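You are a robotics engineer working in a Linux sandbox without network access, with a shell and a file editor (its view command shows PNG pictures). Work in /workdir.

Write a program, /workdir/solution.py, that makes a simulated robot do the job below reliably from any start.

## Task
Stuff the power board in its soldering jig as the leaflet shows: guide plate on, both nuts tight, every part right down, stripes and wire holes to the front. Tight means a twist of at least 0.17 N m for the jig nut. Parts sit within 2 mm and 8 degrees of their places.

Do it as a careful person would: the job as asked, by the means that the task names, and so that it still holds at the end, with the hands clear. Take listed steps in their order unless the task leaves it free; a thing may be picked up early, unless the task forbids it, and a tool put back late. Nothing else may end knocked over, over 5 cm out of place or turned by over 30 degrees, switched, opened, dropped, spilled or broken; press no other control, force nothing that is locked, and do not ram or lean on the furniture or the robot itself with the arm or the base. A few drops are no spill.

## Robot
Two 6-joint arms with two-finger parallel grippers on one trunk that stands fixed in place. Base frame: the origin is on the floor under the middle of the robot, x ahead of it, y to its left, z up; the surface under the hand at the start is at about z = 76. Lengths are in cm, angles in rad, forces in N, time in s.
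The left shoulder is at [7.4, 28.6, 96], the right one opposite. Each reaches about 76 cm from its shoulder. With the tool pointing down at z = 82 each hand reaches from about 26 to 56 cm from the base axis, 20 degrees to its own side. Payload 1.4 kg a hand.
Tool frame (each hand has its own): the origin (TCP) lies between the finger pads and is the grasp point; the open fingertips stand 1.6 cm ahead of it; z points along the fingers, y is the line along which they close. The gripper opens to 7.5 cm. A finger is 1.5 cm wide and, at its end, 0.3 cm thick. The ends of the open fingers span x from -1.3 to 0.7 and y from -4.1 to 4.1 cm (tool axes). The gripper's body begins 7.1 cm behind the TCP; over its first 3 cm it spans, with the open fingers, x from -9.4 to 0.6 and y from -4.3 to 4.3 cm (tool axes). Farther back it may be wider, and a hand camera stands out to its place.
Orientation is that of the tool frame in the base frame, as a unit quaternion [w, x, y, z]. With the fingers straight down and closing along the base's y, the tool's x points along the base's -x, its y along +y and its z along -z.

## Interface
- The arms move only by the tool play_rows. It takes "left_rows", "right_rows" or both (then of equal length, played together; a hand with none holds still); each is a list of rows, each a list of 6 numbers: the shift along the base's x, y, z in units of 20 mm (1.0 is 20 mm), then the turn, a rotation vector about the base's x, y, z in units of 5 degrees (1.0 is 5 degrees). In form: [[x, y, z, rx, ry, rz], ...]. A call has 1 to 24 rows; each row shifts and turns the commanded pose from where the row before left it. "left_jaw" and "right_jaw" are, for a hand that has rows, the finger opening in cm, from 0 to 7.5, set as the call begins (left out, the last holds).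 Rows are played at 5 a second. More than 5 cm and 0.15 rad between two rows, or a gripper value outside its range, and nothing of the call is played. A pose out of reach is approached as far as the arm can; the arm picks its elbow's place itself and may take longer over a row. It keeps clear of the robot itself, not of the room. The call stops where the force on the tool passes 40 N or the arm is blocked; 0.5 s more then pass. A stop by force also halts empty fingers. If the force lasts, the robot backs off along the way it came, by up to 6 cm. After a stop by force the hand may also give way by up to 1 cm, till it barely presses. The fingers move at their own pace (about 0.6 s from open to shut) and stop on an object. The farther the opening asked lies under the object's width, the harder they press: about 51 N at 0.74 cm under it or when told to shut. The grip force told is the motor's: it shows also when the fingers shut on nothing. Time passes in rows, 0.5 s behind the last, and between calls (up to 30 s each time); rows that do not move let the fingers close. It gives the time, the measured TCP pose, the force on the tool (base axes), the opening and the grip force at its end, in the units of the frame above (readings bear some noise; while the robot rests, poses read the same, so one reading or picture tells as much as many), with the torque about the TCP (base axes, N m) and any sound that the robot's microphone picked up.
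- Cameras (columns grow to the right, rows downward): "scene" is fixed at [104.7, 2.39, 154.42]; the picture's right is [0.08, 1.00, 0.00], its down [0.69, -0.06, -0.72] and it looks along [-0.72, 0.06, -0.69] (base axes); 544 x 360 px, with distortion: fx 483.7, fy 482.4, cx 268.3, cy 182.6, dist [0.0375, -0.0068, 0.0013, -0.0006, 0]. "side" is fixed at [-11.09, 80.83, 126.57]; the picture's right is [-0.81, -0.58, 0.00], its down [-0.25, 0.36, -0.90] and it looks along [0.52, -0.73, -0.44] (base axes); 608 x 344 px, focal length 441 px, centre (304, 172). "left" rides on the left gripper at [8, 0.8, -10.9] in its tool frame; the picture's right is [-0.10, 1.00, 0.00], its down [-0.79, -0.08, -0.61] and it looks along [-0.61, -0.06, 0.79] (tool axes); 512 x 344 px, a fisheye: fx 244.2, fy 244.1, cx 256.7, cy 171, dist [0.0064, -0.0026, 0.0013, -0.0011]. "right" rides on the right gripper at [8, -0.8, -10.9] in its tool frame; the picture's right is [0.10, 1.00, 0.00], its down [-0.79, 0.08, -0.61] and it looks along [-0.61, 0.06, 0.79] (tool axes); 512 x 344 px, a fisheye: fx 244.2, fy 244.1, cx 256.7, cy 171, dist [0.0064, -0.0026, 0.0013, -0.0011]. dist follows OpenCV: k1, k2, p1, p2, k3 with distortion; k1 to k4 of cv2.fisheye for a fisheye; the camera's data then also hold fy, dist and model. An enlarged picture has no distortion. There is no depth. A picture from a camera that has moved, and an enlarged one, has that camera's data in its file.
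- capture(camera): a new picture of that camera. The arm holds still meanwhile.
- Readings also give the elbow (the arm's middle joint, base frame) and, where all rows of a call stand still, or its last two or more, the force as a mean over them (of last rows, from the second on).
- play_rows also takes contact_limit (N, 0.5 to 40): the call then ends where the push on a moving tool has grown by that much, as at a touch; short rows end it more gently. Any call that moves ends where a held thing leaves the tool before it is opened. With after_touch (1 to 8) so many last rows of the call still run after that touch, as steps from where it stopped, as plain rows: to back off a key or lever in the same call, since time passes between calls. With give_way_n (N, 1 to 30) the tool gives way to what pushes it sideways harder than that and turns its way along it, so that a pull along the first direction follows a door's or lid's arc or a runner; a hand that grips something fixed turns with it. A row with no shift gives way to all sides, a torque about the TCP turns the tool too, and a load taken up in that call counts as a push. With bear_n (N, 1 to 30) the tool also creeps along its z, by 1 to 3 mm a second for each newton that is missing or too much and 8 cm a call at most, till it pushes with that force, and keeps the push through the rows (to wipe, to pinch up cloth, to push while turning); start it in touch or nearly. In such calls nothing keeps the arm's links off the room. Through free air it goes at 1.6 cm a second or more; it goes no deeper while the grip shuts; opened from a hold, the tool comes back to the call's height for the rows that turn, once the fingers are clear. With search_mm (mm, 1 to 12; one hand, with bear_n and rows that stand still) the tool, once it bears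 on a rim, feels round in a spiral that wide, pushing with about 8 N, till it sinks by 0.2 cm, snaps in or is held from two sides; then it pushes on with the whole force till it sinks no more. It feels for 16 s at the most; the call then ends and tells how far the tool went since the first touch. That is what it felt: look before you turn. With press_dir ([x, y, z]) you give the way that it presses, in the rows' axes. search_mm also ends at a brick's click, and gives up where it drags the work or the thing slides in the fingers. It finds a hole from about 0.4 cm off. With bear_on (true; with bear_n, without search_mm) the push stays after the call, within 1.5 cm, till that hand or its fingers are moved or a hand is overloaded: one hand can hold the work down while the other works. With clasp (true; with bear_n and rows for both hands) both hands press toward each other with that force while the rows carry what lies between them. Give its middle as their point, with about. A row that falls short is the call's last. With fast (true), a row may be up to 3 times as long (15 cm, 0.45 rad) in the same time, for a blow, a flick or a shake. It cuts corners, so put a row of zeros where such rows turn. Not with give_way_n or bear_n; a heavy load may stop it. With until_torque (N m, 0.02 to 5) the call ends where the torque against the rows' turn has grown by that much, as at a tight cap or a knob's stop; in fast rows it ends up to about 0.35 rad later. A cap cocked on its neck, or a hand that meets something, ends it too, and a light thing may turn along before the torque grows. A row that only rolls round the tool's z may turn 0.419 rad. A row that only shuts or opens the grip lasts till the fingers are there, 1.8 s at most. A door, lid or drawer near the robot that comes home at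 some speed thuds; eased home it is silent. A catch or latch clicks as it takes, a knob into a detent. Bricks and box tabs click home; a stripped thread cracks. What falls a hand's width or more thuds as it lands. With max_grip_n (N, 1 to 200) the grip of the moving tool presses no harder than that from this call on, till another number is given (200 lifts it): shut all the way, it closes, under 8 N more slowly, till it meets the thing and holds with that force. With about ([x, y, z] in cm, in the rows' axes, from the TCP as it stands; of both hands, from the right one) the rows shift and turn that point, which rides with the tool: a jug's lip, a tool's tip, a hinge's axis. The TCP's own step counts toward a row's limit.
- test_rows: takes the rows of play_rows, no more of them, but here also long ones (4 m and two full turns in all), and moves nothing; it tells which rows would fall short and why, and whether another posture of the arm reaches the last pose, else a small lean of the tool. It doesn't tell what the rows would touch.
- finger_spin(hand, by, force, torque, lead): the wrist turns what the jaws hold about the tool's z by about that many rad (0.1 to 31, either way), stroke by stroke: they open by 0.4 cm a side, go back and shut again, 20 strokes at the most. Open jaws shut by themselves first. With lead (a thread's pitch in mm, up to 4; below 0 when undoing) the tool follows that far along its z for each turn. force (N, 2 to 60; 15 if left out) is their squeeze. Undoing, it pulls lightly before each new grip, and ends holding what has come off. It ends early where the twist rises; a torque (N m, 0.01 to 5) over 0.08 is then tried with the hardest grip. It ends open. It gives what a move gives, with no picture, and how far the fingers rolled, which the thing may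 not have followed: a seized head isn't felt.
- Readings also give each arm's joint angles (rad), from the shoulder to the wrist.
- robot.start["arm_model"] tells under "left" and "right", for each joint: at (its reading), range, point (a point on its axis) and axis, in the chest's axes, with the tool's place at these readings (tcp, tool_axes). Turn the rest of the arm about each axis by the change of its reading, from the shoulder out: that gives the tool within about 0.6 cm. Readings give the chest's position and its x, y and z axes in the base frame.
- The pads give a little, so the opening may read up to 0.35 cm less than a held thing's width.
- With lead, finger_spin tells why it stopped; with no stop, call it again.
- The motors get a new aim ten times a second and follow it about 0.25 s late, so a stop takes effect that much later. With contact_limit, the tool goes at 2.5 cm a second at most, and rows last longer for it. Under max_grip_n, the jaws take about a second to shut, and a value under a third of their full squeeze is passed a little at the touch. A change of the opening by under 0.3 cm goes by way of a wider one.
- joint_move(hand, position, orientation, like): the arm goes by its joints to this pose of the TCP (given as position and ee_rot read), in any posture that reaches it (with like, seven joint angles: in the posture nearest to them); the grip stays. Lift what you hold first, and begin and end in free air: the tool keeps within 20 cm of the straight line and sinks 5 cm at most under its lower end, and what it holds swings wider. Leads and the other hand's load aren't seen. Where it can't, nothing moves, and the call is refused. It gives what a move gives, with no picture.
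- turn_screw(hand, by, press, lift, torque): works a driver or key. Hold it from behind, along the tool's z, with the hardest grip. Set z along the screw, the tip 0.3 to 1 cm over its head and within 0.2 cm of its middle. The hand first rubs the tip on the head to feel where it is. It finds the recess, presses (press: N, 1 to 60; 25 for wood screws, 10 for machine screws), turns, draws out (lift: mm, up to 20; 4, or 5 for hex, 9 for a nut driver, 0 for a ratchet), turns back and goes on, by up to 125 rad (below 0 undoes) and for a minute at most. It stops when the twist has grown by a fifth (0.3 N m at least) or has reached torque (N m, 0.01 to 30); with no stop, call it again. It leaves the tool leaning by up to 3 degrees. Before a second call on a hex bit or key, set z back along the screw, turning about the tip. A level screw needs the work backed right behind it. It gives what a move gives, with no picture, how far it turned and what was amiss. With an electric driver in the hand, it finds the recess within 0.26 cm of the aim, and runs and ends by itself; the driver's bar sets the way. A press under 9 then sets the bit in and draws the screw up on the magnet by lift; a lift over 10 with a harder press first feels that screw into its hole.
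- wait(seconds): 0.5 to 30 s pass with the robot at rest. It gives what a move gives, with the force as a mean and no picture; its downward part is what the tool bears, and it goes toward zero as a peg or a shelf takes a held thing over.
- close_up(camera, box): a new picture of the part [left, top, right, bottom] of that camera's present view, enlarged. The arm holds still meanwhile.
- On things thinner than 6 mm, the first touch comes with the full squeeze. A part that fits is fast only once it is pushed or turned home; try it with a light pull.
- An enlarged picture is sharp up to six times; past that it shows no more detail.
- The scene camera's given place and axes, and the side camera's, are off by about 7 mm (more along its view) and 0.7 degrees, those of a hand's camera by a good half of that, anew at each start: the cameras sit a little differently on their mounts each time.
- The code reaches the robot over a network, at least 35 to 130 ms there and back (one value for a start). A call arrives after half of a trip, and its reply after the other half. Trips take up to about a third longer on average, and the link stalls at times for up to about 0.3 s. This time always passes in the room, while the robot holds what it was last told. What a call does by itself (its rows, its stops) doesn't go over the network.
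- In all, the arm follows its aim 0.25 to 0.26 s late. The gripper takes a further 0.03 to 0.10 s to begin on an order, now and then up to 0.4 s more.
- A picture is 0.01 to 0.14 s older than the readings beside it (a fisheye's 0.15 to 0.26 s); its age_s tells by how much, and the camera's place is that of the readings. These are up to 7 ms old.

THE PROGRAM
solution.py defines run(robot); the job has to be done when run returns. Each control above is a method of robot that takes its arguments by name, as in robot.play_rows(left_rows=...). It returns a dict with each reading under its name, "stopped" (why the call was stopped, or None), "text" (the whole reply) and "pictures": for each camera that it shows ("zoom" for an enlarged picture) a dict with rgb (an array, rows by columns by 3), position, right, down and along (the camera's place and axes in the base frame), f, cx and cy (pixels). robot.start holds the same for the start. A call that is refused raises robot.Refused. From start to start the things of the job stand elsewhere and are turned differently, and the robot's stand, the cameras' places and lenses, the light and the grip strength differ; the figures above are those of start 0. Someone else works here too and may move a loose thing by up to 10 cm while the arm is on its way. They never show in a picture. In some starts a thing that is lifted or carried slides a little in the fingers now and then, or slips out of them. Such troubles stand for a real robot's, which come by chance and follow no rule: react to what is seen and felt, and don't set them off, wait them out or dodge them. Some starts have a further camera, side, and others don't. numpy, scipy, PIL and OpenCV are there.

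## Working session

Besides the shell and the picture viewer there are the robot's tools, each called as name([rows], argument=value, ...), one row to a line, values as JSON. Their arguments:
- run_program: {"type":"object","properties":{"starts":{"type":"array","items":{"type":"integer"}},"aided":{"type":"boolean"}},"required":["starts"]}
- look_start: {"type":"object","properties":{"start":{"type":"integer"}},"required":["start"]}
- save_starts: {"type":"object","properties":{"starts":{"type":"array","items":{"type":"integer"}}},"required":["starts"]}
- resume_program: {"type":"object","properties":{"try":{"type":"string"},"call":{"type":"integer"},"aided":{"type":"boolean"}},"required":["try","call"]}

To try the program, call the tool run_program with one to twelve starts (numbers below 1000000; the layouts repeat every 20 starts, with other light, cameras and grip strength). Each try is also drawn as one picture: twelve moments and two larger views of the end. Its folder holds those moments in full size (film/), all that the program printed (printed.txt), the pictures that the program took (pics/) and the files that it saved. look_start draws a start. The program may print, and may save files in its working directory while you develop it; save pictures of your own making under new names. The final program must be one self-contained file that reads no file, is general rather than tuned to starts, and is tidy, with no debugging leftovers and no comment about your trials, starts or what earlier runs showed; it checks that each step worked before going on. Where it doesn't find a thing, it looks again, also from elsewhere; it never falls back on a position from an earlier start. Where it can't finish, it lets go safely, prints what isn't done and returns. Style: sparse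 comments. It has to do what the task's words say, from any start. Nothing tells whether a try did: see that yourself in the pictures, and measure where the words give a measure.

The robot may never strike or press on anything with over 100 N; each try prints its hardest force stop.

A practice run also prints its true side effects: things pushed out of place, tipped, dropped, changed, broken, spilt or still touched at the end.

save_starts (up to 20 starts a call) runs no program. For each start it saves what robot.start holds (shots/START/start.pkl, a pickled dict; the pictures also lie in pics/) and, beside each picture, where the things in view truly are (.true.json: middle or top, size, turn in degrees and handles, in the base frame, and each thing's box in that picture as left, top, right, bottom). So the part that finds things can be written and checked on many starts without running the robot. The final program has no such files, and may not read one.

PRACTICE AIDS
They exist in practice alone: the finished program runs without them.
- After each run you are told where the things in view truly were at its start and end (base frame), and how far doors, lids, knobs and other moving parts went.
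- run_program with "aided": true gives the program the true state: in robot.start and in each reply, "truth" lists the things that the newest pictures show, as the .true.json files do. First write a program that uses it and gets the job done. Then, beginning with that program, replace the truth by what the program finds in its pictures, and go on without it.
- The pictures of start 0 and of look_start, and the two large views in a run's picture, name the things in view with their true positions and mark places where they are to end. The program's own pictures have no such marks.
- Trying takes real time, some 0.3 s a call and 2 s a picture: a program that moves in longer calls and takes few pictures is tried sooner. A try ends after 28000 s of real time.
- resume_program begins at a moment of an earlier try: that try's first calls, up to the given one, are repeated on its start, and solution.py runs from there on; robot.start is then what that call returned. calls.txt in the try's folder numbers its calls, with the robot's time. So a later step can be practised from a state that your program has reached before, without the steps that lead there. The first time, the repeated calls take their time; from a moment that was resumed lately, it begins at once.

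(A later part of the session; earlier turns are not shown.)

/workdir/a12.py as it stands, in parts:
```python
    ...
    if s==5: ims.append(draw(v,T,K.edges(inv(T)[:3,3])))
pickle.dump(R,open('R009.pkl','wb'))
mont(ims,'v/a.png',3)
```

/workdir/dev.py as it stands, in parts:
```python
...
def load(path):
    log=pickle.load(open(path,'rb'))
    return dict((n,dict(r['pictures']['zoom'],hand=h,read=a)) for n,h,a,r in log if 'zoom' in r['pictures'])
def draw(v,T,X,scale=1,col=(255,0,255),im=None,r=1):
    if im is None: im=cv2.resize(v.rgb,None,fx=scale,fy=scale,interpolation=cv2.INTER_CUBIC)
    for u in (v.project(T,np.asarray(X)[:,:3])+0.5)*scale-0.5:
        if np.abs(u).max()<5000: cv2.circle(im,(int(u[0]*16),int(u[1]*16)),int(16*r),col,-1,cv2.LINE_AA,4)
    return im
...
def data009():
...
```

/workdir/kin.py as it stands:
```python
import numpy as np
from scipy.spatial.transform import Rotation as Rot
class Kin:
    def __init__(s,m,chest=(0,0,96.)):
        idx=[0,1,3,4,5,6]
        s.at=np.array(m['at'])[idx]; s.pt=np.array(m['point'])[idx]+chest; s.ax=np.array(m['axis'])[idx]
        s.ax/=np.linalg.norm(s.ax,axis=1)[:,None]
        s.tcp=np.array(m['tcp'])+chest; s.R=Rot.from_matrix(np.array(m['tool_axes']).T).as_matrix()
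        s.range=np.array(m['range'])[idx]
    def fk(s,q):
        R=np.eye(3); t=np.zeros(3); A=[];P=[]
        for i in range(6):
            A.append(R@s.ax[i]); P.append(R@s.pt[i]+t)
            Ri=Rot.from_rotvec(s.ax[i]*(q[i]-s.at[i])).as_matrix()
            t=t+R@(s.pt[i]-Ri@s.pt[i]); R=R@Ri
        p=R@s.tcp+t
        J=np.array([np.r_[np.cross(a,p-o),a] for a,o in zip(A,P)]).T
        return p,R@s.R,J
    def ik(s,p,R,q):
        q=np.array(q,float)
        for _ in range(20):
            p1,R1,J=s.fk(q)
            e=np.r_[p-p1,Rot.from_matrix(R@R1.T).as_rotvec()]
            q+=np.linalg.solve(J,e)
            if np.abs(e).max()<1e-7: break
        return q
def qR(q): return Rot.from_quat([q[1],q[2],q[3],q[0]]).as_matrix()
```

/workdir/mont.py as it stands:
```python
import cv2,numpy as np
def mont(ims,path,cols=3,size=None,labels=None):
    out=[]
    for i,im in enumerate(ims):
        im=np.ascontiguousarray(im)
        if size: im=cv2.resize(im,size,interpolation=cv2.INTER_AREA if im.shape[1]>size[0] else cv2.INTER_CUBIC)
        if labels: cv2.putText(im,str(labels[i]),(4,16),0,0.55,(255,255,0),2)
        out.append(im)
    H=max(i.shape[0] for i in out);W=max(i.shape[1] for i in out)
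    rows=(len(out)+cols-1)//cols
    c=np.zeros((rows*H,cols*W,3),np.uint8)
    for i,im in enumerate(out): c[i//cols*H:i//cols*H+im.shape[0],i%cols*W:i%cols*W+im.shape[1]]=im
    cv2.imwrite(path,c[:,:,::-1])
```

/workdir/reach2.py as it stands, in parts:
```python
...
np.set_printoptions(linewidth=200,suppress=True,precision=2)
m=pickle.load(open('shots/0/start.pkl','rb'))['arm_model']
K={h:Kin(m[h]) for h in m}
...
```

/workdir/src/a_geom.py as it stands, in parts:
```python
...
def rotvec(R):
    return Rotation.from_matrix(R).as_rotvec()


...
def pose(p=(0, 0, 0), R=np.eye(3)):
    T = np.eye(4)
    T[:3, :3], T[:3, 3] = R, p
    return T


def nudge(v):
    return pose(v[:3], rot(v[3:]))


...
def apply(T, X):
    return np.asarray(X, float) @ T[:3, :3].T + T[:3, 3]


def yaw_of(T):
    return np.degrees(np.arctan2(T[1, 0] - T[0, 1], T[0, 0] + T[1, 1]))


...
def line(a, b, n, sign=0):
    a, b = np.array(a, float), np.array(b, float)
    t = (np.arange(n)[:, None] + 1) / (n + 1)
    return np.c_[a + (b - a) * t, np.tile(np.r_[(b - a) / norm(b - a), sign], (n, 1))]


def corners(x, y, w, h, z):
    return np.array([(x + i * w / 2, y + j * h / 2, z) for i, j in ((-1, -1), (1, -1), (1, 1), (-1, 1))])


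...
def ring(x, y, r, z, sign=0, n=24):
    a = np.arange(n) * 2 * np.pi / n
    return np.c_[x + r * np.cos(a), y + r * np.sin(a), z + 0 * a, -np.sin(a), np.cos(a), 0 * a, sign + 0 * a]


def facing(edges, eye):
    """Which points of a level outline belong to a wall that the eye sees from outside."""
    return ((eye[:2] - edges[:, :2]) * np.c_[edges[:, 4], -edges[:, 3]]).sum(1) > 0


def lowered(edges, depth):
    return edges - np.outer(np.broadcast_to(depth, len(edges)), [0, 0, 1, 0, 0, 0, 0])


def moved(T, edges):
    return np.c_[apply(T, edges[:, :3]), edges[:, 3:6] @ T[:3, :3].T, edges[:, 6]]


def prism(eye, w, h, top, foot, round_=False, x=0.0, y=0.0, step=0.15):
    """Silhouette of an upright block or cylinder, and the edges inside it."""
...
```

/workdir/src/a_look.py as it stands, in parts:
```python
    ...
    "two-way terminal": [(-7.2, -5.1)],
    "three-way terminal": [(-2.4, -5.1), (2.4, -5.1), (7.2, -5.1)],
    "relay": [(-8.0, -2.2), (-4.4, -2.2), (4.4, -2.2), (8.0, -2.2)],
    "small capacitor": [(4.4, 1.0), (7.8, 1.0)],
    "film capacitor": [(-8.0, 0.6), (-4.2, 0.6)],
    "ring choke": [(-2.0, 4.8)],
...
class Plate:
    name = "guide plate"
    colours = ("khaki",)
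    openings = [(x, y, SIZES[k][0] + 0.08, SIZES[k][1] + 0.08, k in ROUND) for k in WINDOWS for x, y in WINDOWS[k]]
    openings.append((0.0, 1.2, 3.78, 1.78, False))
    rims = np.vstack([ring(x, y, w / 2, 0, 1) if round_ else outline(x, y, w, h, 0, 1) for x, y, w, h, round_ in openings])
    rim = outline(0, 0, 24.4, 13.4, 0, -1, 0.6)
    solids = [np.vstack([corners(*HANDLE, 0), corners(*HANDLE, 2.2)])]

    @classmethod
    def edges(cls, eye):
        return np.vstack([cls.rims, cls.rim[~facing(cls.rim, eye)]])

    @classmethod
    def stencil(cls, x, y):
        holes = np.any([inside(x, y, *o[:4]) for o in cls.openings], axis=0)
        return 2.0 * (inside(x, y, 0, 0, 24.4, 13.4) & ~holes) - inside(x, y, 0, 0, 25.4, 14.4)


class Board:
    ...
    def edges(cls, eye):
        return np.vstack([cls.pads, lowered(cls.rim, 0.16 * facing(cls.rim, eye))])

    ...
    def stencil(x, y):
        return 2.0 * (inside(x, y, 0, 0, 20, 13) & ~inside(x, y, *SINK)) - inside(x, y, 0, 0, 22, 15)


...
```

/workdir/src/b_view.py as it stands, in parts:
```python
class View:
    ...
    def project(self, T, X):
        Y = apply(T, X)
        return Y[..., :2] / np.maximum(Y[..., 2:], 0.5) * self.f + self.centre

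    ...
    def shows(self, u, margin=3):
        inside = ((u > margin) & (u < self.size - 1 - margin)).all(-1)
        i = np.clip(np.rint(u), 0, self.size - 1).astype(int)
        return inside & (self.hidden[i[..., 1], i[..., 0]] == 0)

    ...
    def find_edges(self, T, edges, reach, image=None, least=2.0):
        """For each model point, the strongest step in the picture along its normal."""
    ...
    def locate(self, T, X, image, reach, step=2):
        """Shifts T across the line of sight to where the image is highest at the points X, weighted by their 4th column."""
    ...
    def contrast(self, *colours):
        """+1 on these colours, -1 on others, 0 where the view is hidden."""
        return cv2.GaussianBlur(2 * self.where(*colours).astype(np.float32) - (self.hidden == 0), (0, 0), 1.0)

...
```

View /workdir/v/a.png

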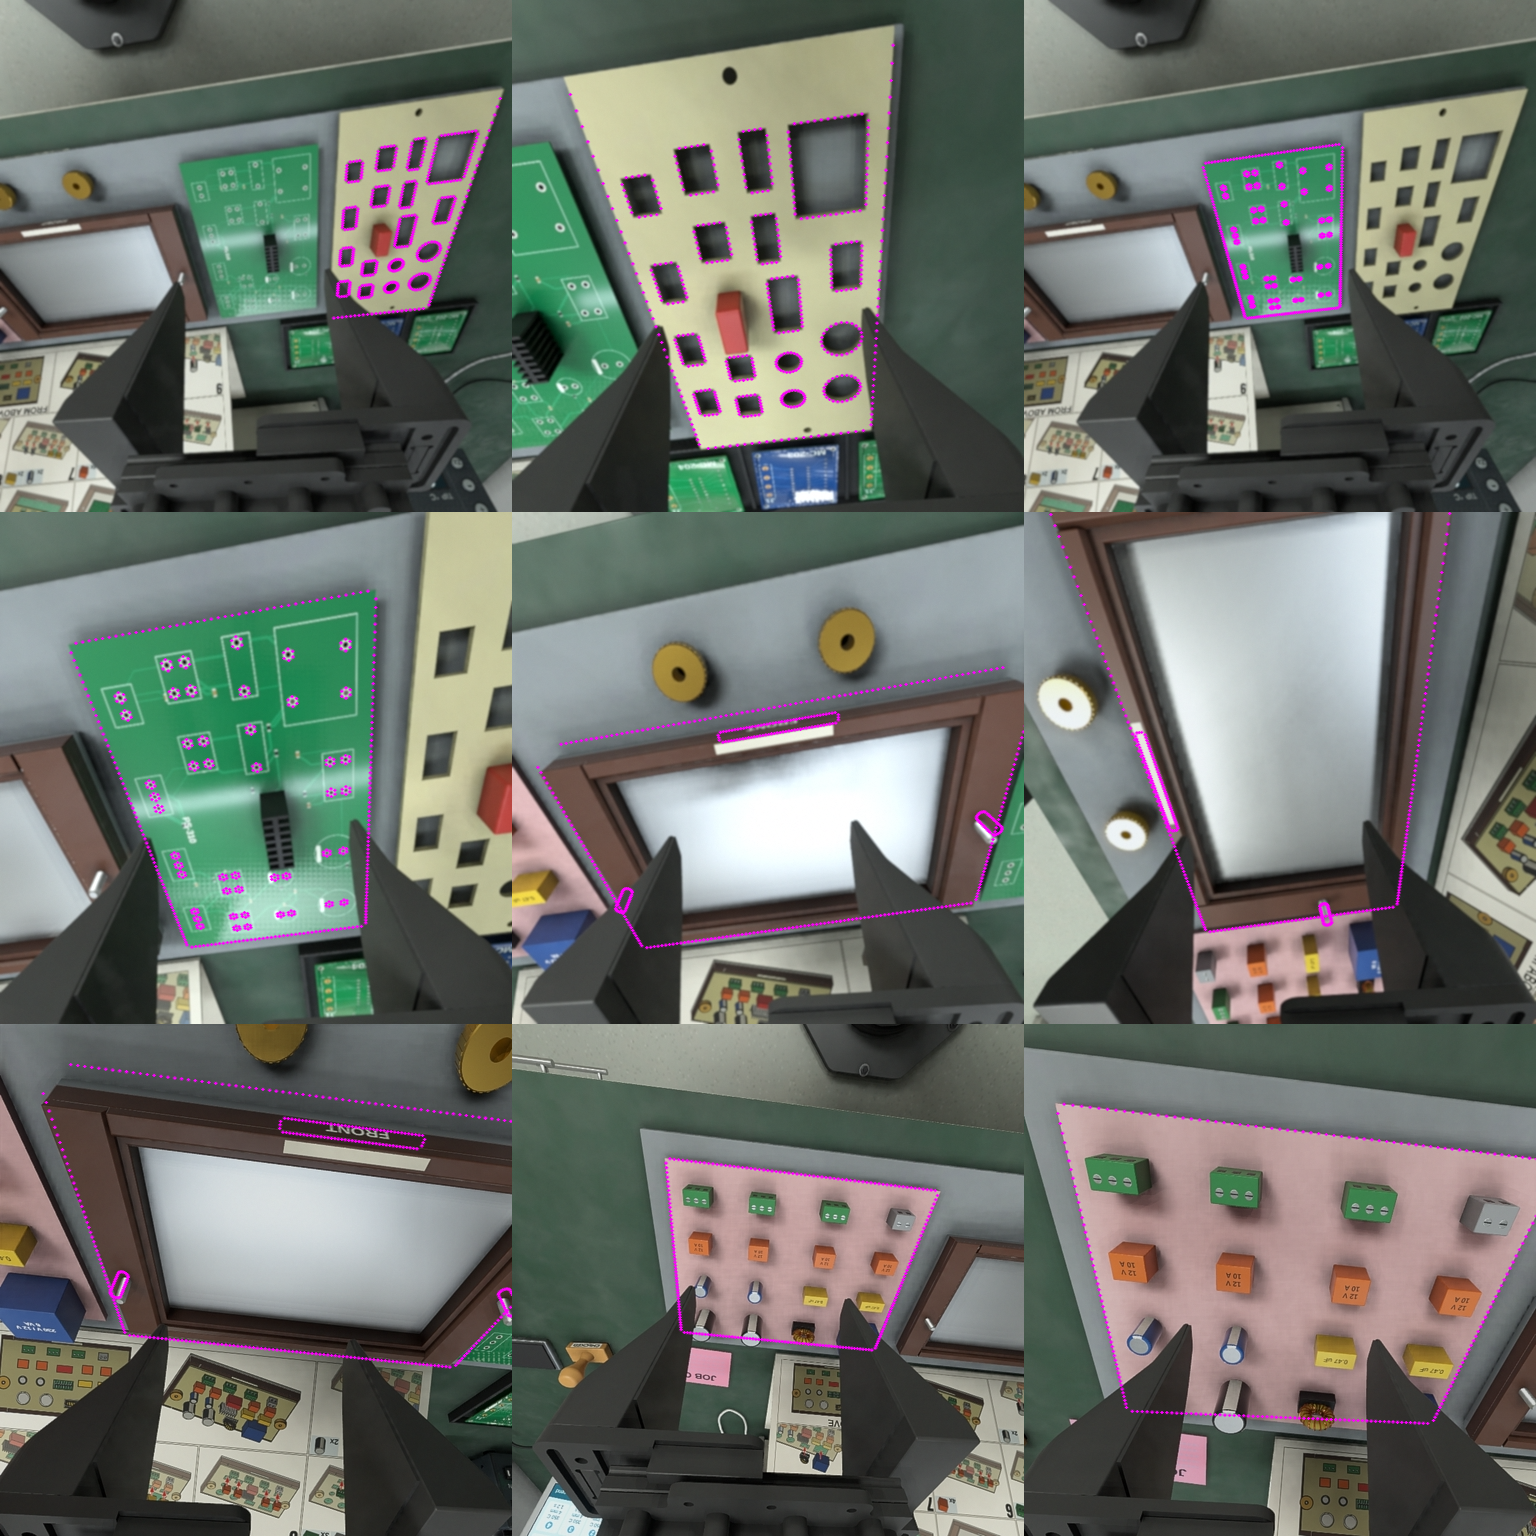

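```bash
cd /workdir; cat > a13.py <<'E'
exec(open('dev.py').read())
from kin import Kin
V=data009(); R=pickle.load(open('R009.pkl','rb'))
TR={'guide plate':pose((45.2,45.5,78)),'board':pose((45.2,30.5,77.76))}
D={}
for s in range(1,9):
    st=pickle.load(open(f'shots/{s}/start.pkl','rb')); K=Kin(st['arm_model']['left'])
    obs=[]
    for n,k in (('surveyL','guide plate'),('surveyL','board'),('plateA','guide plate'),('boardA','board')):
        v=V[s,n]; q=K.ik(v.tool[:3,3],v.tool[:3,:3],v.q); obs.append((q,TR[k]@inv(R[s,n,k])@v.eye,0.3 if n=='surveyL' else 1))
    def res(x):
        return np.concatenate([gap(pose(*K.fk(q+x)[:2]),T)*[1,1,1,15,15,15]*w for q,T,w in obs])
    r=least_squares(res,np.zeros(6)); D[s]=r.x
    e=r.fun.reshape(-1,6)/np.array([o[2] for o in obs])[:,None]*[1,1,1,3.8,3.8,3.8]
    print(s,np.degrees(r.x).round(2),'\n',e[1:].round(2).tolist())
    for n in ('jigB','jigC','foamL','surveyL'):
        v=V[s,n]; q=K.ik(v.tool[:3,3],v.tool[:3,:3],v.q); D[s,n]=v.eye@inv(pose(*K.fk(q+r.x)[:2]))
pickle.dump(D,open('D009.pkl','wb'))
ims=[]
for s,n in ((2,'jigB'),(3,'jigB'),(2,'jigC'),(3,'jigC'),(2,'foamL'),(3,'foamL')):
    v=V[s,n];T=D[s,n]@pose((46.2,9.5,79.5),rz(-90)); im=draw(v,T,Jig.edges(inv(T)[:3,3]))
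    for t in st['truth'] if 'truth' in st else []: pass
    for x,y,k in ((42.2,-8.4,'relay'),(42.2,-14.8,'relay'),(37.6,-14.8,'three-way terminal'),(47,-8.4,'film capacitor')):
        T=D[s,n]@pose((x,y,77),rz(-90)); w,h,z=SIZES[k]; draw(v,T,np.vstack(prism(inv(T)[:3,3],w,h,z,0)),im=im,r=0.6,col=(0,255,255))
    ims.append(im)
mont(ims,'v/a.png',3)
E
python a13.py
```

```text
1 [-0.61 -1.93  2.55 -2.62 -0.56  2.06] 
 [[0.05, -0.09, -0.22, -0.14, -0.14, 0.06], [-0.04, 0.07, 0.03, 0.11, -0.04, 0.02], [0.05, -0.04, 0.0, -0.13, -0.01, -0.05]]
2 [-0.36 -0.79  1.02 -0.81 -1.55 -4.12] 
 [[0.02, -0.04, -0.16, -0.34, -0.31, 0.06], [0.04, -0.09, 0.03, 0.2, -0.09, 0.06], [-0.05, 0.08, 0.0, -0.18, -0.03, -0.06]]
3 [-1.24  2.76 -4.15  4.24 -2.92  3.06] 
 [[0.17, 0.13, 0.34, -0.41, -0.62, -0.08], [-0.19, -0.26, -0.09, 0.16, 0.11, -0.06], [0.06, 0.29, 0.05, 0.03, 0.07, -0.0]]
4 [-0.99 -2.59  3.51 -3.61 -1.64  0.42] 
 [[0.05, -0.09, -0.32, -0.22, -0.32, -0.19], [0.01, 0.12, 0.04, 0.14, -0.04, -0.03], [0.04, -0.12, 0.02, -0.18, -0.06, 0.06]]
5 [ 0.24 -3.04  4.2  -4.09  0.84 -1.76] 
 [[-0.01, -0.2, -0.35, -0.01, -0.44, -0.04], [0.13, 0.08, 0.1, -0.11, -0.08, 0.05], [-0.05, -0.1, -0.01, -0.07, -0.07, 0.01]]
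6 [-1.16 -3.34  4.63 -4.72 -2.34 -1.93] 
 [[0.03, -0.19, -0.41, -0.17, -0.26, -0.14], [0.08, 0.18, 0.06, 0.13, -0.05, -0.08], [0.0, -0.18, 0.01, -0.22, -0.09, 0.13]]
7 [ 0.76  0.4  -0.7   1.02  1.24  0.13] 
 [[-0.02, 0.01, -0.02, -0.18, -0.29, -0.07], [-0.01, -0.17, -0.04, 0.22, 0.03, 0.05], [-0.04, 0.17, 0.05, -0.12, -0.06, -0.04]]
8 [ 0.19  0.75 -1.2   1.47  0.02  0.19] 
 [[-0.04, 0.11, 0.03, -0.09, -0.16, -0.06], [-0.05, -0.16, -0.02, 0.22, -0.07, -0.03], [-0.0, 0.16, 0.01, -0.16, 0.03, 0.02]]
```

View /workdir/v/a.png

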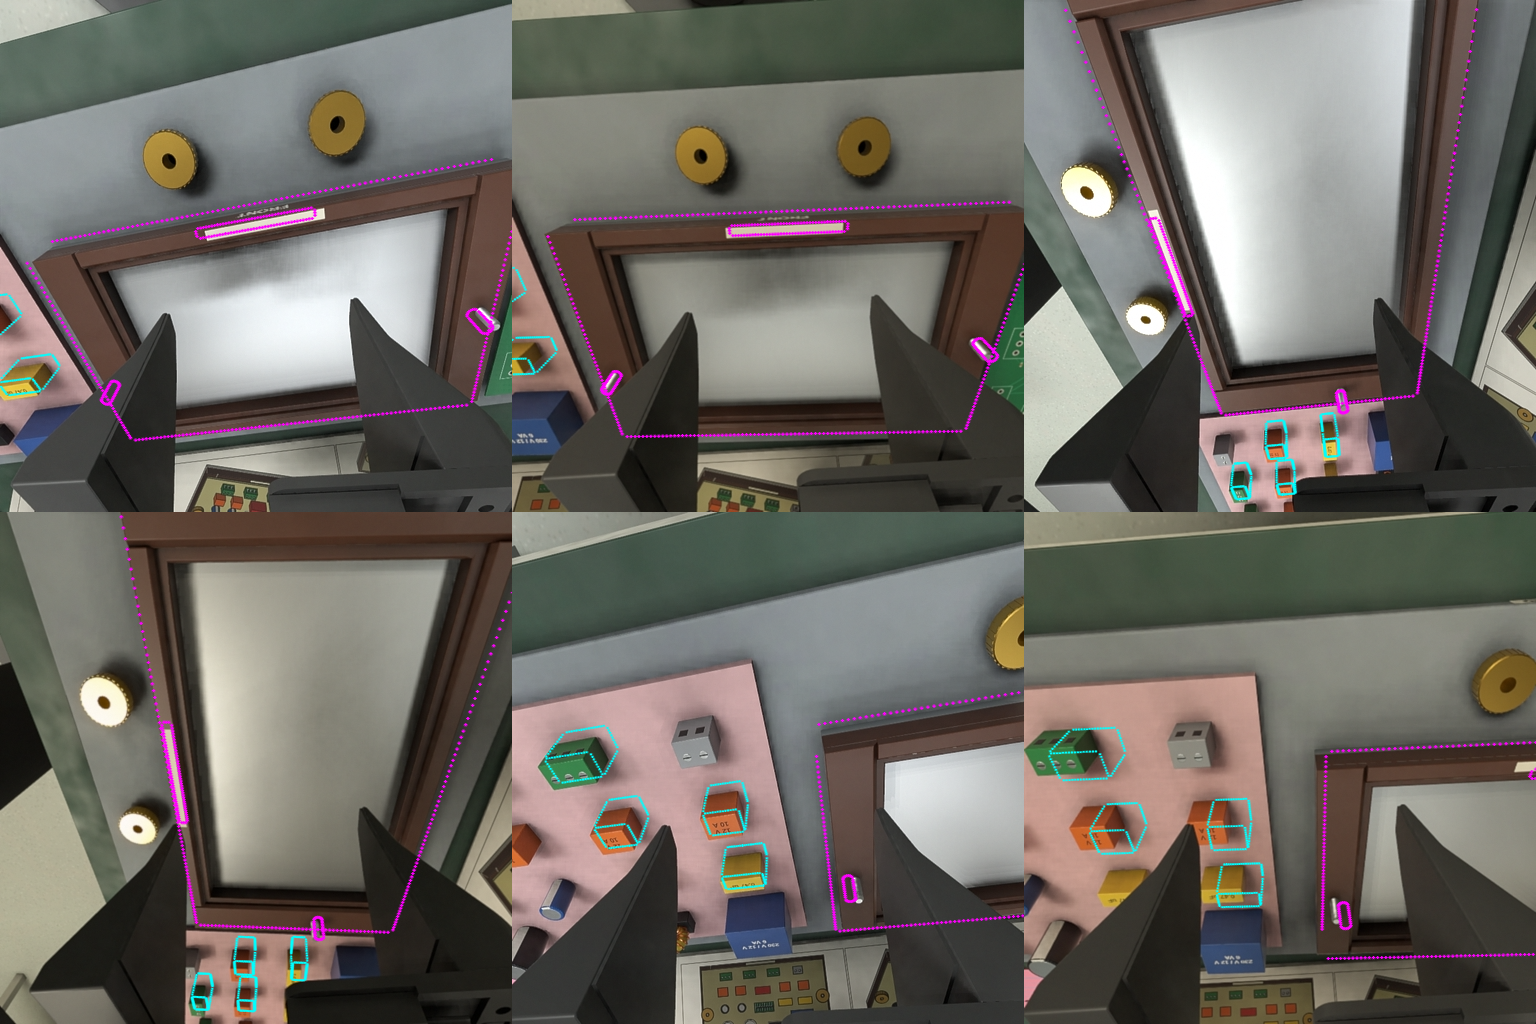

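```bash
cd /workdir; cat > a14.py <<'E'
exec(open('dev.py').read())
V=data009(); R=pickle.load(open('R009.pkl','rb')); D=pickle.load(open('D009.pkl','rb'))
PARTS=[('relay',42.2,y,'orange') for y in (-8.4,-14.8,-21.6,-27.6)]+[('three-way terminal',37.6,y,'green') for y in (-14.8,-21.6,-27.6)]+[('film capacitor',47,y,'yellow') for y in (-8.4,-14.8)]+[('transformer',52.4,-8.4,'blue')]
par=dict(foot=77.6,shrink=0.,top=0.,jx=46.2,jy=9.5,jz=79.5,jH=2.0,jL=25.,jW=15.,ly=-7.15,lw=6.,lh=.5,fx0=35.,fx1=55.,fy0=-31.,fy1=-5.,fz=77.6,nx=35.7,ny0=5.7,ny1=13.6,nr=1.25,nt=78.4,nf=77.4,nh=0.3,sh=1.6,sr=0.3,gx=37.6,gy=-8.4,gw=1.8,gd=1.4,gt=79.6)
def wm(T,f,eye): return moved(T,f(apply(inv(T),eye)))
def parts(P,eye,cols=None):
    out=[]
    for k,x,y,c in PARTS:
        if cols and c!=cols: continue
        w,h,z=SIZES[k]
        def f(e):
            a,b=prism(e,w+P['shrink'],h+P['shrink'],77+z+P['top'],P['foot'],step=0.25)
            if cols: a[:,6]=-1;return a
            return np.vstack([a,b])
        out.append(wm(pose((x,y,0),rz(-90)),f,eye))
    return np.vstack(out)
def fixed_outline(x,y,w,h,z,n,m,sign=0):
    c=corners(x,y,w,h,z); return np.vstack([line(c[i-1],c[i],n if i%2 else m,sign) for i in range(4)])
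def fprism(eye,w,h,top,foot,rnd=False,n=8):
    return prism(eye,w,h,top,foot,rnd,step=min(w,h)/n*1.0001)
def model(P,eye,n):
    out=[]
    if n in('foamA','foamB','foamL','surveyR'):
        out.append(parts(dict(P),eye))
        r=fixed_outline((P['fx0']+P['fx1'])/2,(P['fy0']+P['fy1'])/2,P['fx1']-P['fx0'],P['fy1']-P['fy0'],P['fz'],30,30); out.append(r)
    if n in('jigB','jigC','jigR','foamL','surveyL','surveyR','boardA'):
        def f(e):
            r=fixed_outline(0,0,P['jL'],P['jW'],0,50,30)
            st=[ring(x,y,P['sr']*2/3,P['sh']+0.1,0,8) for x,y in STUDS]
            return np.vstack([lowered(r,P['jH']*facing(r,e)),fixed_outline(0,P['ly'],P['lw'],P['lh'],0,20,3,-1)])
        out.append(wm(pose((P['jx'],P['jy'],P['jz']),rz(-90)),f,eye))
    if n in('jigB','jigC','foamL','surveyL','jigR'):
        for y in (P['ny0'],P['ny1']):
            r=ring(P['nx'],y,P['nr'],P['nt'],0,24); out+=[lowered(r,(P['nt']-P['nf'])*facing(ring(35.7,y,1.25,0),eye)),ring(P['nx'],y,P['nh'],P['nt'],1,12)]
    if n in('surveyL','boardA','jigB'): out.append(wm(pose((45.2,30.5,77.76)),Board.edges,eye))
    if n in('surveyL','boardA'): out.append(wm(pose((45.2,45.5,78)),Plate.edges,eye))
    return np.vstack(out)
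Ts={}
for s in (1,2,3,7,8):
    Ts[s,'surveyL']=R[s,'surveyL','board']@inv(pose((45.2,30.5,77.76)))
    Ts[s,'boardA']=R[s,'boardA','board']@inv(pose((45.2,30.5,77.76)))
    for n in ('foamA','foamB','foamL','surveyR','jigB','jigC'):
        v=V[s,n]
        if v.hand=='left':
            b=V[s,'boardA']; e=(inv(Ts[s,'boardA'])@b.eye)[:3,:3]@b.tool[:3,:3].T; dq=np.degrees(v.q[0]-b.q[0])*-1
        else:
            b=V[s,'surveyR']; e=(pose((45,-18,77),rz(-90))@inv(R[s,'surveyR','foam'])@b.eye)[:3,:3]@b.tool[:3,:3].T; dq=0
        T=v.eye@inv(pose(v.tool[:3,3],rz(dq)@e@rz(-dq)@v.tool[:3,:3]))
        O=pose((45,-18,78)) if n[0]!='j' else pose((46,9.5,79)); T=T@O
        if n[0]!='j':
            for reach in (24,16,10,6,3):
                for c in ('orange','green','yellow'):
                    T,q=v.fit(T,lambda e:moved(inv(O),parts(par,apply(O,e),c)),[.3,.3,.2,.01,.01,.01],(reach,),image=v.contrast(c)*30)
        else:
            def cj(e):
                r=Jig.rim.copy();r[:,6]=-1; return moved(pose((.2,0,.5),rz(-90)),lowered(r,2*facing(r,apply(inv(pose((.2,0,.5),rz(-90))),e))))
            T,q=v.fit(T,cj,[.5,.5,.3,.003,.003,.003],(16,10,6,4),image=v.contrast('brown')*30)
        Ts[s,n]=T@inv(O)
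keys=list(Ts); names=[k for k in par if k[0]!='g' and k not in('sh','sr')]
for reach in (8,6,4,3,2,1.5,1.5):
    rowsJ=[];rowsr=[];N=len(names)+6*len(keys)
    for j,k in enumerate(keys):
        v=V[k];T=Ts[k];eye=inv(T)[:3,3];m=model(par,eye,k[1]);f,n,seen,good=v.find_edges(T,m,reach)
        r0=((v.project(T,m[:,:3])-f)*n).sum(1); J=np.zeros((len(m),N))
        for i,a in enumerate(names):
            m2=model(dict(par,**{a:par[a]+1e-5}),eye,k[1])
            if len(m2)==len(m): J[:,i]=np.clip((((v.project(T,m2[:,:3])-f)*n).sum(1)-r0)/1e-5,-200,200)
        for i in range(6): J[:,len(names)+6*j+i]=(((v.project(T@nudge(np.eye(6)[i]*1e-6),m[:,:3])-f)*n).sum(1)-r0)/1e-6
        rowsJ.append(J[good]);rowsr.append(r0[good])
    J=np.vstack(rowsJ);r=np.concatenate(rowsr);x=np.zeros(N)
    for _ in range(6):
        e=r+J@x;w=1/(1+(e/max(.4,reach/4))**2); x=-np.linalg.solve(J.T@(J*w[:,None])+np.eye(N)*10,J.T@(w*r))
    for i,a in enumerate(names): par[a]+=x[i]
    for j,k in enumerate(keys): Ts[k]=Ts[k]@nudge(x[len(names)+6*j:][:6])
    print(reach,np.median(np.abs(e)),(np.abs(e)<1).mean())
print({k:round(v,3) for k,v in par.items()})
pickle.dump((Ts,par),open('B009.pkl','wb'))
mont([draw(V[k],Ts[k],model(par,inv(Ts[k])[:3,3],k[1]),r=0.7) for k in [(2,n) for n in ('foamA','foamB','foamL','jigB','jigC','boardA')]],'v/a.png',3)
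for k in keys:
    v=V[k];true=inv(Ts[k])@v.eye; print(k,np.r_[true[:3,3]-v.tool[:3,3],np.degrees(rotvec(true[:3,:3]@v.tool[:3,:3].T))].round(2))
E
time python a14.py
```

```text
8 0.42383364100562726 0.7257158268530588
6 0.32994613158208924 0.8088856584745377
4 0.2593897561665312 0.8681143585541291
3 0.22511507163680822 0.8983569146508443
2 0.1964412289634722 0.9203207331042382
1.5 0.1812203268924012 0.928817451205511
1.5 0.17703910200784823 0.930537051499977
{'foot': np.float64(78.022), 'shrink': np.float64(-0.042), 'top': np.float64(0.498), 'jx': np.float64(46.711), 'jy': np.float64(9.626), 'jz': np.float64(79.517), 'jH': np.float64(0.515), 'jL': np.float64(25.469), 'jW': np.float64(16.33), 'ly': np.float64(-7.521), 'lw': np.float64(6.986), 'lh': np.float64(0.523), 'fx0': np.float64(34.995), 'fx1': np.float64(56.471), 'fy0': np.float64(-30.806), 'fy1': np.float64(-5.187), 'fz': np.float64(77.918), 'nx': np.float64(35.699), 'ny0': np.float64(5.897), 'ny1': np.float64(14.051), 'nr': np.float64(1.238), 'nt': np.float64(78.31), 'nf': np.float64(78.31), 'nh': np.float64(0.322), 'sh': 1.6, 'sr': 0.3, 'gx': 37.6, 'gy': -8.4, 'gw': 1.8, 'gd': 1.4, 'gt': 79.6}
(1, 'surveyL') [-0.06 -0.02  0.1  -0.61 -2.16  2.56]
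(1, 'boardA') [-0.05  0.02  0.05 -0.41 -2.05  2.7 ]
(1, 'foamA') [ 0.07 -0.07  0.61 -2.63 -0.95  0.36]
(1, 'foamB') [-0.06 -0.02  0.56 -2.36 -0.79 -0.47]
(1, 'foamL') [-0.43 -0.45  0.63 -1.48 -0.35  1.87]
(1, 'surveyR') [ 0.43 -0.02  0.7  -2.71 -0.15  0.42]
(1, 'jigB') [-0.14 -0.23 -0.46 -0.88 -1.47  2.38]
(1, 'jigC') [-0.24  0.15  1.39  1.54 -2.87  3.69]
(2, 'surveyL') [-0.1   0.08  0.18 -1.38 -0.8  -3.9 ]
(2, 'boardA') [-0.02  0.17  0.04 -1.46 -0.69 -3.7 ]
(2, 'foamA') [-0.02  0.31  0.66  1.23 -2.51 -3.05]
(2, 'foamB') [-0.14  0.29  0.97  2.   -2.42 -2.77]
(2, 'foamL') [-0.06  0.18  0.4   0.44  0.32 -4.39]
(2, 'surveyR') [ 0.2   0.37  0.71  0.95 -1.84 -2.95]
(2, 'jigB') [-0.27  0.32  0.46 -2.88 -0.72 -4.59]
(2, 'jigC') [ 0.62  0.1   1.38  1.78 -0.4  -2.96]
(3, 'surveyL') [-0.02 -0.11  0.25 -2.98  2.8   4.39]
(3, 'boardA') [-0.04 -0.02  0.08 -2.84  2.88  4.45]
(3, 'foamA') [ 0.1  -0.5   0.65 -1.44  2.61  0.63]
(3, 'foamB') [-0.05 -0.56  0.16 -1.47  2.7   0.39]
(3, 'foamL') [ 0.22  1.23  0.47 -0.    4.39  3.47]
(3, 'surveyR') [ 0.48 -0.15  0.83 -1.73  4.01  0.86]
(3, 'jigB') [-0.19  0.78  0.54 -2.99  3.89  3.56]
(3, 'jigC') [-0.02  1.41  1.23  1.98  2.51  5.35]
(7, 'surveyL') [-0.07 -0.01  0.16  1.28  0.49 -0.64]
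(7, 'boardA') [-0.07  0.05  0.04  1.33  0.64 -0.67]
(7, 'foamA') [ 0.07 -0.08  0.61 -1.72  0.   -1.57]
(7, 'foamB') [-0.04 -0.03  0.47 -0.81  0.21 -1.92]
(7, 'foamL') [ 0.66  0.77  0.79  1.97 -0.54 -0.91]
(7, 'surveyR') [ 0.37  0.05  0.74 -1.76  0.75 -1.5 ]
(7, 'jigB') [-0.18  0.4   0.44 -0.15 -0.74 -1.49]
(7, 'jigC') [ 0.57  0.39  1.58  5.   -0.52  0.41]
(8, 'surveyL') [-0.07  0.06  0.19 -0.05  0.87 -0.  ]
(8, 'boardA') [-0.08  0.03  0.06  0.15  1.01 -0.06]
(8, 'foamA') [ 0.04 -0.02  0.62 -0.44 -0.95 -1.56]
(8, 'foamB') [-0.12 -0.05  0.71  0.21 -0.84 -1.74]
(8, 'foamL') [ 0.13  0.57  0.55  1.79  1.04 -0.67]
(8, 'surveyR') [ 0.4   0.09  0.76 -0.58 -0.14 -1.52]
(8, 'jigB') [-0.21  0.46  0.44 -1.22  0.26 -0.93]
(8, 'jigC') [ 0.4   0.62  1.47  3.72 -0.41  1.12]
real	1m36.602s
user	1m27.010s
sys	0m6.475s
```

View /workdir/v/a.png

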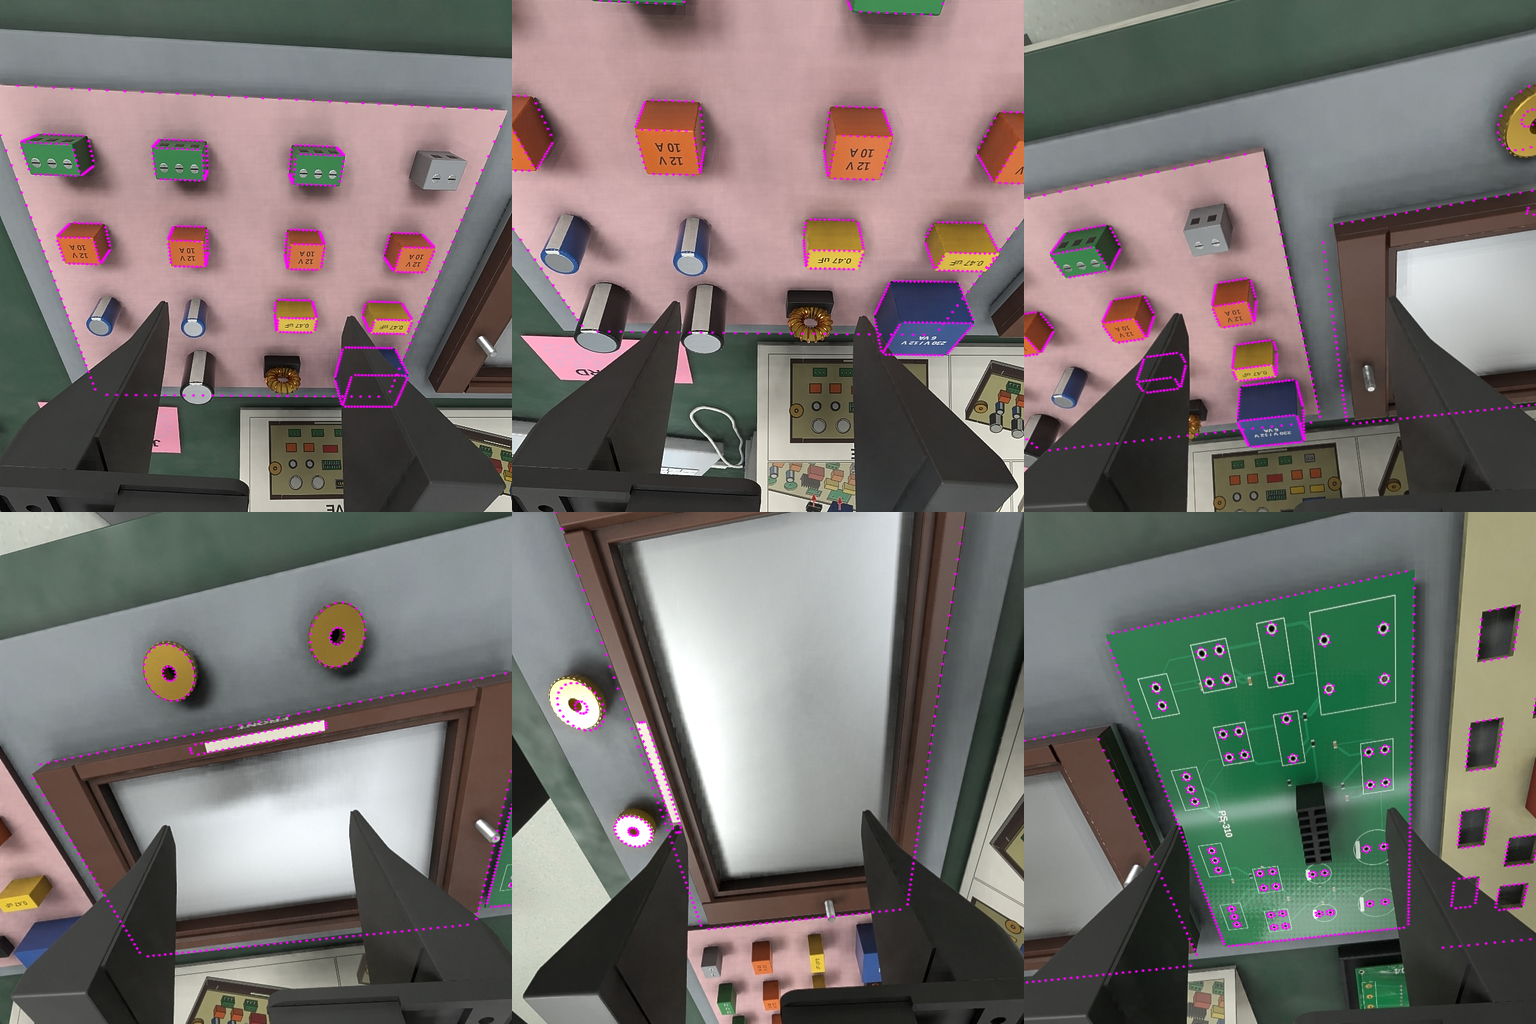

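```bash
cd /workdir; cat >> dev.py <<'E'
def fixed_outline(x,y,w,h,z,n,m,sign=0):
    c=corners(x,y,w,h,z); return np.vstack([line(c[i-1],c[i],n if i%2 else m,sign) for i in range(4)])
def wm(T,f,eye): return moved(T,f(apply(inv(T),eye)))
def bundle(V,Ts,model,par,names,reaches,fixpose=False):
    keys=list(Ts)
    for reach in reaches:
        rowsJ=[];rowsr=[];N=len(names)+6*len(keys)
        for j,k in enumerate(keys):
            v=V[k];T=Ts[k];eye=inv(T)[:3,3];m=model(par,eye,k);f,n,seen,good=v.find_edges(T,m,reach)
            r0=((v.project(T,m[:,:3])-f)*n).sum(1); J=np.zeros((len(m),N))
            for i,a in enumerate(names):
                m2=model(dict(par,**{a:par[a]+1e-5}),eye,k)
                if len(m2)==len(m): J[:,i]=np.clip((((v.project(T,m2[:,:3])-f)*n).sum(1)-r0)/1e-5,-200,200)
            if not fixpose:
              for i in range(6): J[:,len(names)+6*j+i]=(((v.project(T@nudge(np.eye(6)[i]*1e-6),m[:,:3])-f)*n).sum(1)-r0)/1e-6
            rowsJ.append(J[good]);rowsr.append(r0[good])
        J=np.vstack(rowsJ);r=np.concatenate(rowsr);x=np.zeros(N)
        for _ in range(6):
            e=r+J@x;w=1/(1+(e/max(.4,reach/4))**2); x=-np.linalg.solve(J.T@(J*w[:,None])+np.eye(N)*10,J.T@(w*r))
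        for i,a in enumerate(names): par[a]=float(par[a]+x[i])
        for j,k in enumerate(keys): Ts[k]=Ts[k]@nudge(x[len(names)+6*j:][:6])
        print(reach,np.median(np.abs(e)).round(3),(np.abs(e)<1).mean().round(3))
    print({k:round(v,3) for k,v in par.items()})
E
cat > a15.py <<'E'
exec(open('dev.py').read())
V=data009(); B,_=pickle.load(open('B009.pkl','rb'))
Ts={}
par=dict(H=1.8,L=25.,W=15.,ly=-7.15,lh=.5,lw=6.,pw=20.5,ph=13.5,ow=19.4,oh=12.4,oz=-0.6,sh=1.6,sr=0.3,nx0=3.8,nx1=-4.2,ny=-10.5,nr=1.25,nt=-1.2,nf=-2.2,nh=0.32)
def model(P,e,k):
    r=fixed_outline(0,0,P['L'],P['W'],0,50,30); fc=facing(fixed_outline(0,0,25,15,0,50,30),e)
    o=fixed_outline(0,0,P['ow'],P['oh'],P['oz'],40,26,-1)
    out=[r[~fc],lowered(r[fc],P['H']),fixed_outline(0,P['ly'],P['lw'],P['lh'],0,20,3,-1),o[facing(fixed_outline(0,0,19.4,12.4,0,40,26),e)]]
    for x,y in STUDS:
        s=prism(e,0.6,0.6,P['sh'],0,True,x,y,0.1)[0]; s[:,6]=-1; s[:,:2]=(s[:,:2]-(x,y))*P['sr']/0.3+(x,y); out.append(s)
    if P.get('nuts'):
      for x in (P['nx0'],P['nx1']):
        r=ring(x,P['ny'],P['nr'],P['nt'],0,24); out+=[lowered(r,(P['nt']-P['nf'])*facing(ring(round(x),-10.5,1.25,0),e)),ring(x,P['ny'],P['nh'],P['nt'],1,12)]
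    return np.vstack(out)
for s in (1,2,3,7,8):
    for n in ('jigB','jigC','jigR','foamL','surveyL'):
        v=V[s,n]; ref=(s,'boardA') if v.hand=='left' else (s,'foamA'); b=V[ref]; e=(inv(B[ref])@b.eye)[:3,:3]@b.tool[:3,:3].T; dq=np.degrees(v.q[0]-b.q[0])*-1
        W=v.eye@inv(pose(v.tool[:3,3],rz(dq)@e@rz(-dq)@v.tool[:3,:3]))
        T=W@pose((46.2,9.5,79.5),rz(-90))
        if n=='foamL': T=B[s,n]@pose((46.2,9.5,80.0),rz(-90))
        elif n=='surveyL': T=B[s,n]@pose((46.2,9.5,79.5),rz(-90))
        else:
            m=model(par,inv(T)[:3,3],None); m[:-20,6]=-1
            g=np.stack(np.meshgrid(np.arange(-13.4,13.5,0.4),np.arange(-8.4,8.5,0.15)),-1).reshape(-1,2); w=Jig.stencil(g[:,0],g[:,1]); k=w!=0
            T,sc=v.locate(T,np.c_[g[k],0*w[k],w[k]],v.contrast('brown')*v.shows(np.stack(np.meshgrid(np.arange(512),np.arange(512)),-1)),24)
        T,q=v.fit(T,lambda e:model(par,e,None),[.5,.5,.3,.004,.004,.01],(8,5,3))
        Ts[s,n]=T
bundle(V,Ts,model,par,['H','ly','lh','lw','ow','oh','oz','sh','sr'],(5,4,3,2,1.5))
par['nuts']=1
bundle(V,Ts,model,par,['nx0','nx1','ny','nr','nt','nh','nf'],(10,8,6,4,3,2,1.5),True)
bundle(V,Ts,model,par,['H','W','ly','lh','lw','ow','oh','oz','sh','sr','nx0','nx1','ny','nr','nt','nh','nf'],(3,2,1.5))
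for s in (1,2,3,7,8): 
    J=inv(B[s,'surveyL'])@Ts[s,'surveyL'];print(J[:3,3],yaw_of(J))
for k in Ts:
    v=V[k];true=pose((46.2,9.5,79.5),rz(-90))@inv(Ts[k])@v.eye; print(k,np.r_[true[:3,3]-v.tool[:3,3],np.degrees(rotvec(true[:3,:3]@v.tool[:3,:3].T))].round(2))
pickle.dump((Ts,par),open('J009.pkl','wb'))
mont([draw(V[k],Ts[k],model(par,inv(Ts[k])[:3,3],k),r=0.7) for k in [(2,n) for n in ('jigB','jigC','jigR','foamL','surveyL')]+[(7,'jigB')]],'v/a.png',3)
E
time python a15.py
```

```text
5 0.398 0.741
4 0.335 0.763
3 0.281 0.789
2 0.257 0.81
1.5 0.228 0.827
{'H': 1.737, 'L': 25.0, 'W': 15.0, 'ly': -7.149, 'lh': 0.514, 'lw': 5.973, 'pw': 20.5, 'ph': 13.5, 'ow': 20.167, 'oh': 12.206, 'oz': -0.528, 'sh': 1.695, 'sr': 0.192, 'nx0': 3.8, 'nx1': -4.2, 'ny': -10.5, 'nr': 1.25, 'nt': -1.2, 'nf': -2.2, 'nh': 0.32}
10 0.608 0.571
8 0.498 0.607
6 0.401 0.655
4 0.348 0.701
3 0.331 0.723
2 0.314 0.749
1.5 0.303 0.768
{'H': 1.737, 'L': 25.0, 'W': 15.0, 'ly': -7.149, 'lh': 0.514, 'lw': 5.973, 'pw': 20.5, 'ph': 13.5, 'ow': 20.167, 'oh': 12.206, 'oz': -0.528, 'sh': 1.695, 'sr': 0.192, 'nx0': 3.88, 'nx1': -4.309, 'ny': -10.628, 'nr': 1.238, 'nt': -1.292, 'nf': -1.375, 'nh': 0.324, 'nuts': 1}
3 0.344 0.77
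2 0.324 0.794
1.5 0.305 0.804
{'H': 1.729, 'L': 25.0, 'W': 14.932, 'ly': -7.093, 'lh': 0.516, 'lw': 5.947, 'pw': 20.5, 'ph': 13.5, 'ow': 20.085, 'oh': 12.108, 'oz': -0.521, 'sh': 1.742, 'sr': 0.181, 'nx0': 3.87, 'nx1': -4.213, 'ny': -10.627, 'nr': 1.216, 'nt': -1.092, 'nf': -1.142, 'nh': 0.323, 'nuts': 1}
[46.572  9.368 78.952] -89.8855931550799
[46.509  9.384 79.062] -90.036172437951
[46.472  9.454 79.111] -90.04202351093713
[46.495  9.416 79.053] -90.11197335990937
[46.514  9.434 79.084] -90.06547999158053
(1, 'jigB') [-0.16 -0.75 -0.03 -1.82  0.38  2.11]
(1, 'jigC') [-0.31 -0.39  0.15 -0.58 -0.47  2.71]
(1, 'jigR') [ 0.64  1.09  1.31 -4.83  1.07 -1.76]
(1, 'foamL') [-0.69 -1.13  0.64 -1.53  0.61  2.21]
(1, 'surveyL') [ 0.16  0.12  0.94 -0.54 -0.36  2.46]
(2, 'jigB') [ 0.03 -0.32  0.02 -1.68  1.82 -4.31]
(2, 'jigC') [ 0.41 -0.39  0.06 -0.55  1.77 -3.73]
(2, 'jigR') [ 0.34  1.72  0.81 -1.37 -0.83 -2.89]
(2, 'foamL') [-0.28 -0.43  0.29  0.55  1.14 -4.06]
(2, 'surveyL') [ 0.02  0.12  0.93 -1.2   0.67 -3.85]
(3, 'jigB') [-0.14  0.3   0.29 -1.7   4.68  3.92]
(3, 'jigC') [-0.1   0.86 -0.06 -0.01  4.84  4.49]
(3, 'jigR') [ 0.91 -1.74  0.98  0.1   4.08  1.3 ]
(3, 'foamL') [0.03 0.6  0.38 0.19 5.4  3.76]
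(3, 'surveyL') [ 0.11 -0.17  0.97 -2.6   4.15  4.48]
(7, 'jigB') [ 0.14 -0.23 -0.04  1.14  1.81 -1.25]
(7, 'jigC') [ 0.39 -0.07  0.25  2.52  1.56 -0.47]
(7, 'jigR') [-0.28 -0.22  0.37 -1.16  0.58 -1.73]
(7, 'foamL') [ 0.61  0.22  0.85  1.39  1.46 -0.58]
(7, 'surveyL') [ 0.03 -0.04  0.95  1.6   1.94 -0.54]
(8, 'jigB') [ 0.08 -0.21  0.02  0.3   2.73 -0.64]
(8, 'jigC') [0.28 0.09 0.2  1.5  1.74 0.17]
(8, 'jigR') [ 0.66  0.35  1.31 -0.29  2.02 -1.99]
(8, 'foamL') [-0.08 -0.11  0.45  1.97  2.   -0.19]
(8, 'surveyL') [0.02 0.06 0.91 0.16 2.28 0.07]
real	0m42.146s
user	0m39.713s
sys	0m4.842s
```

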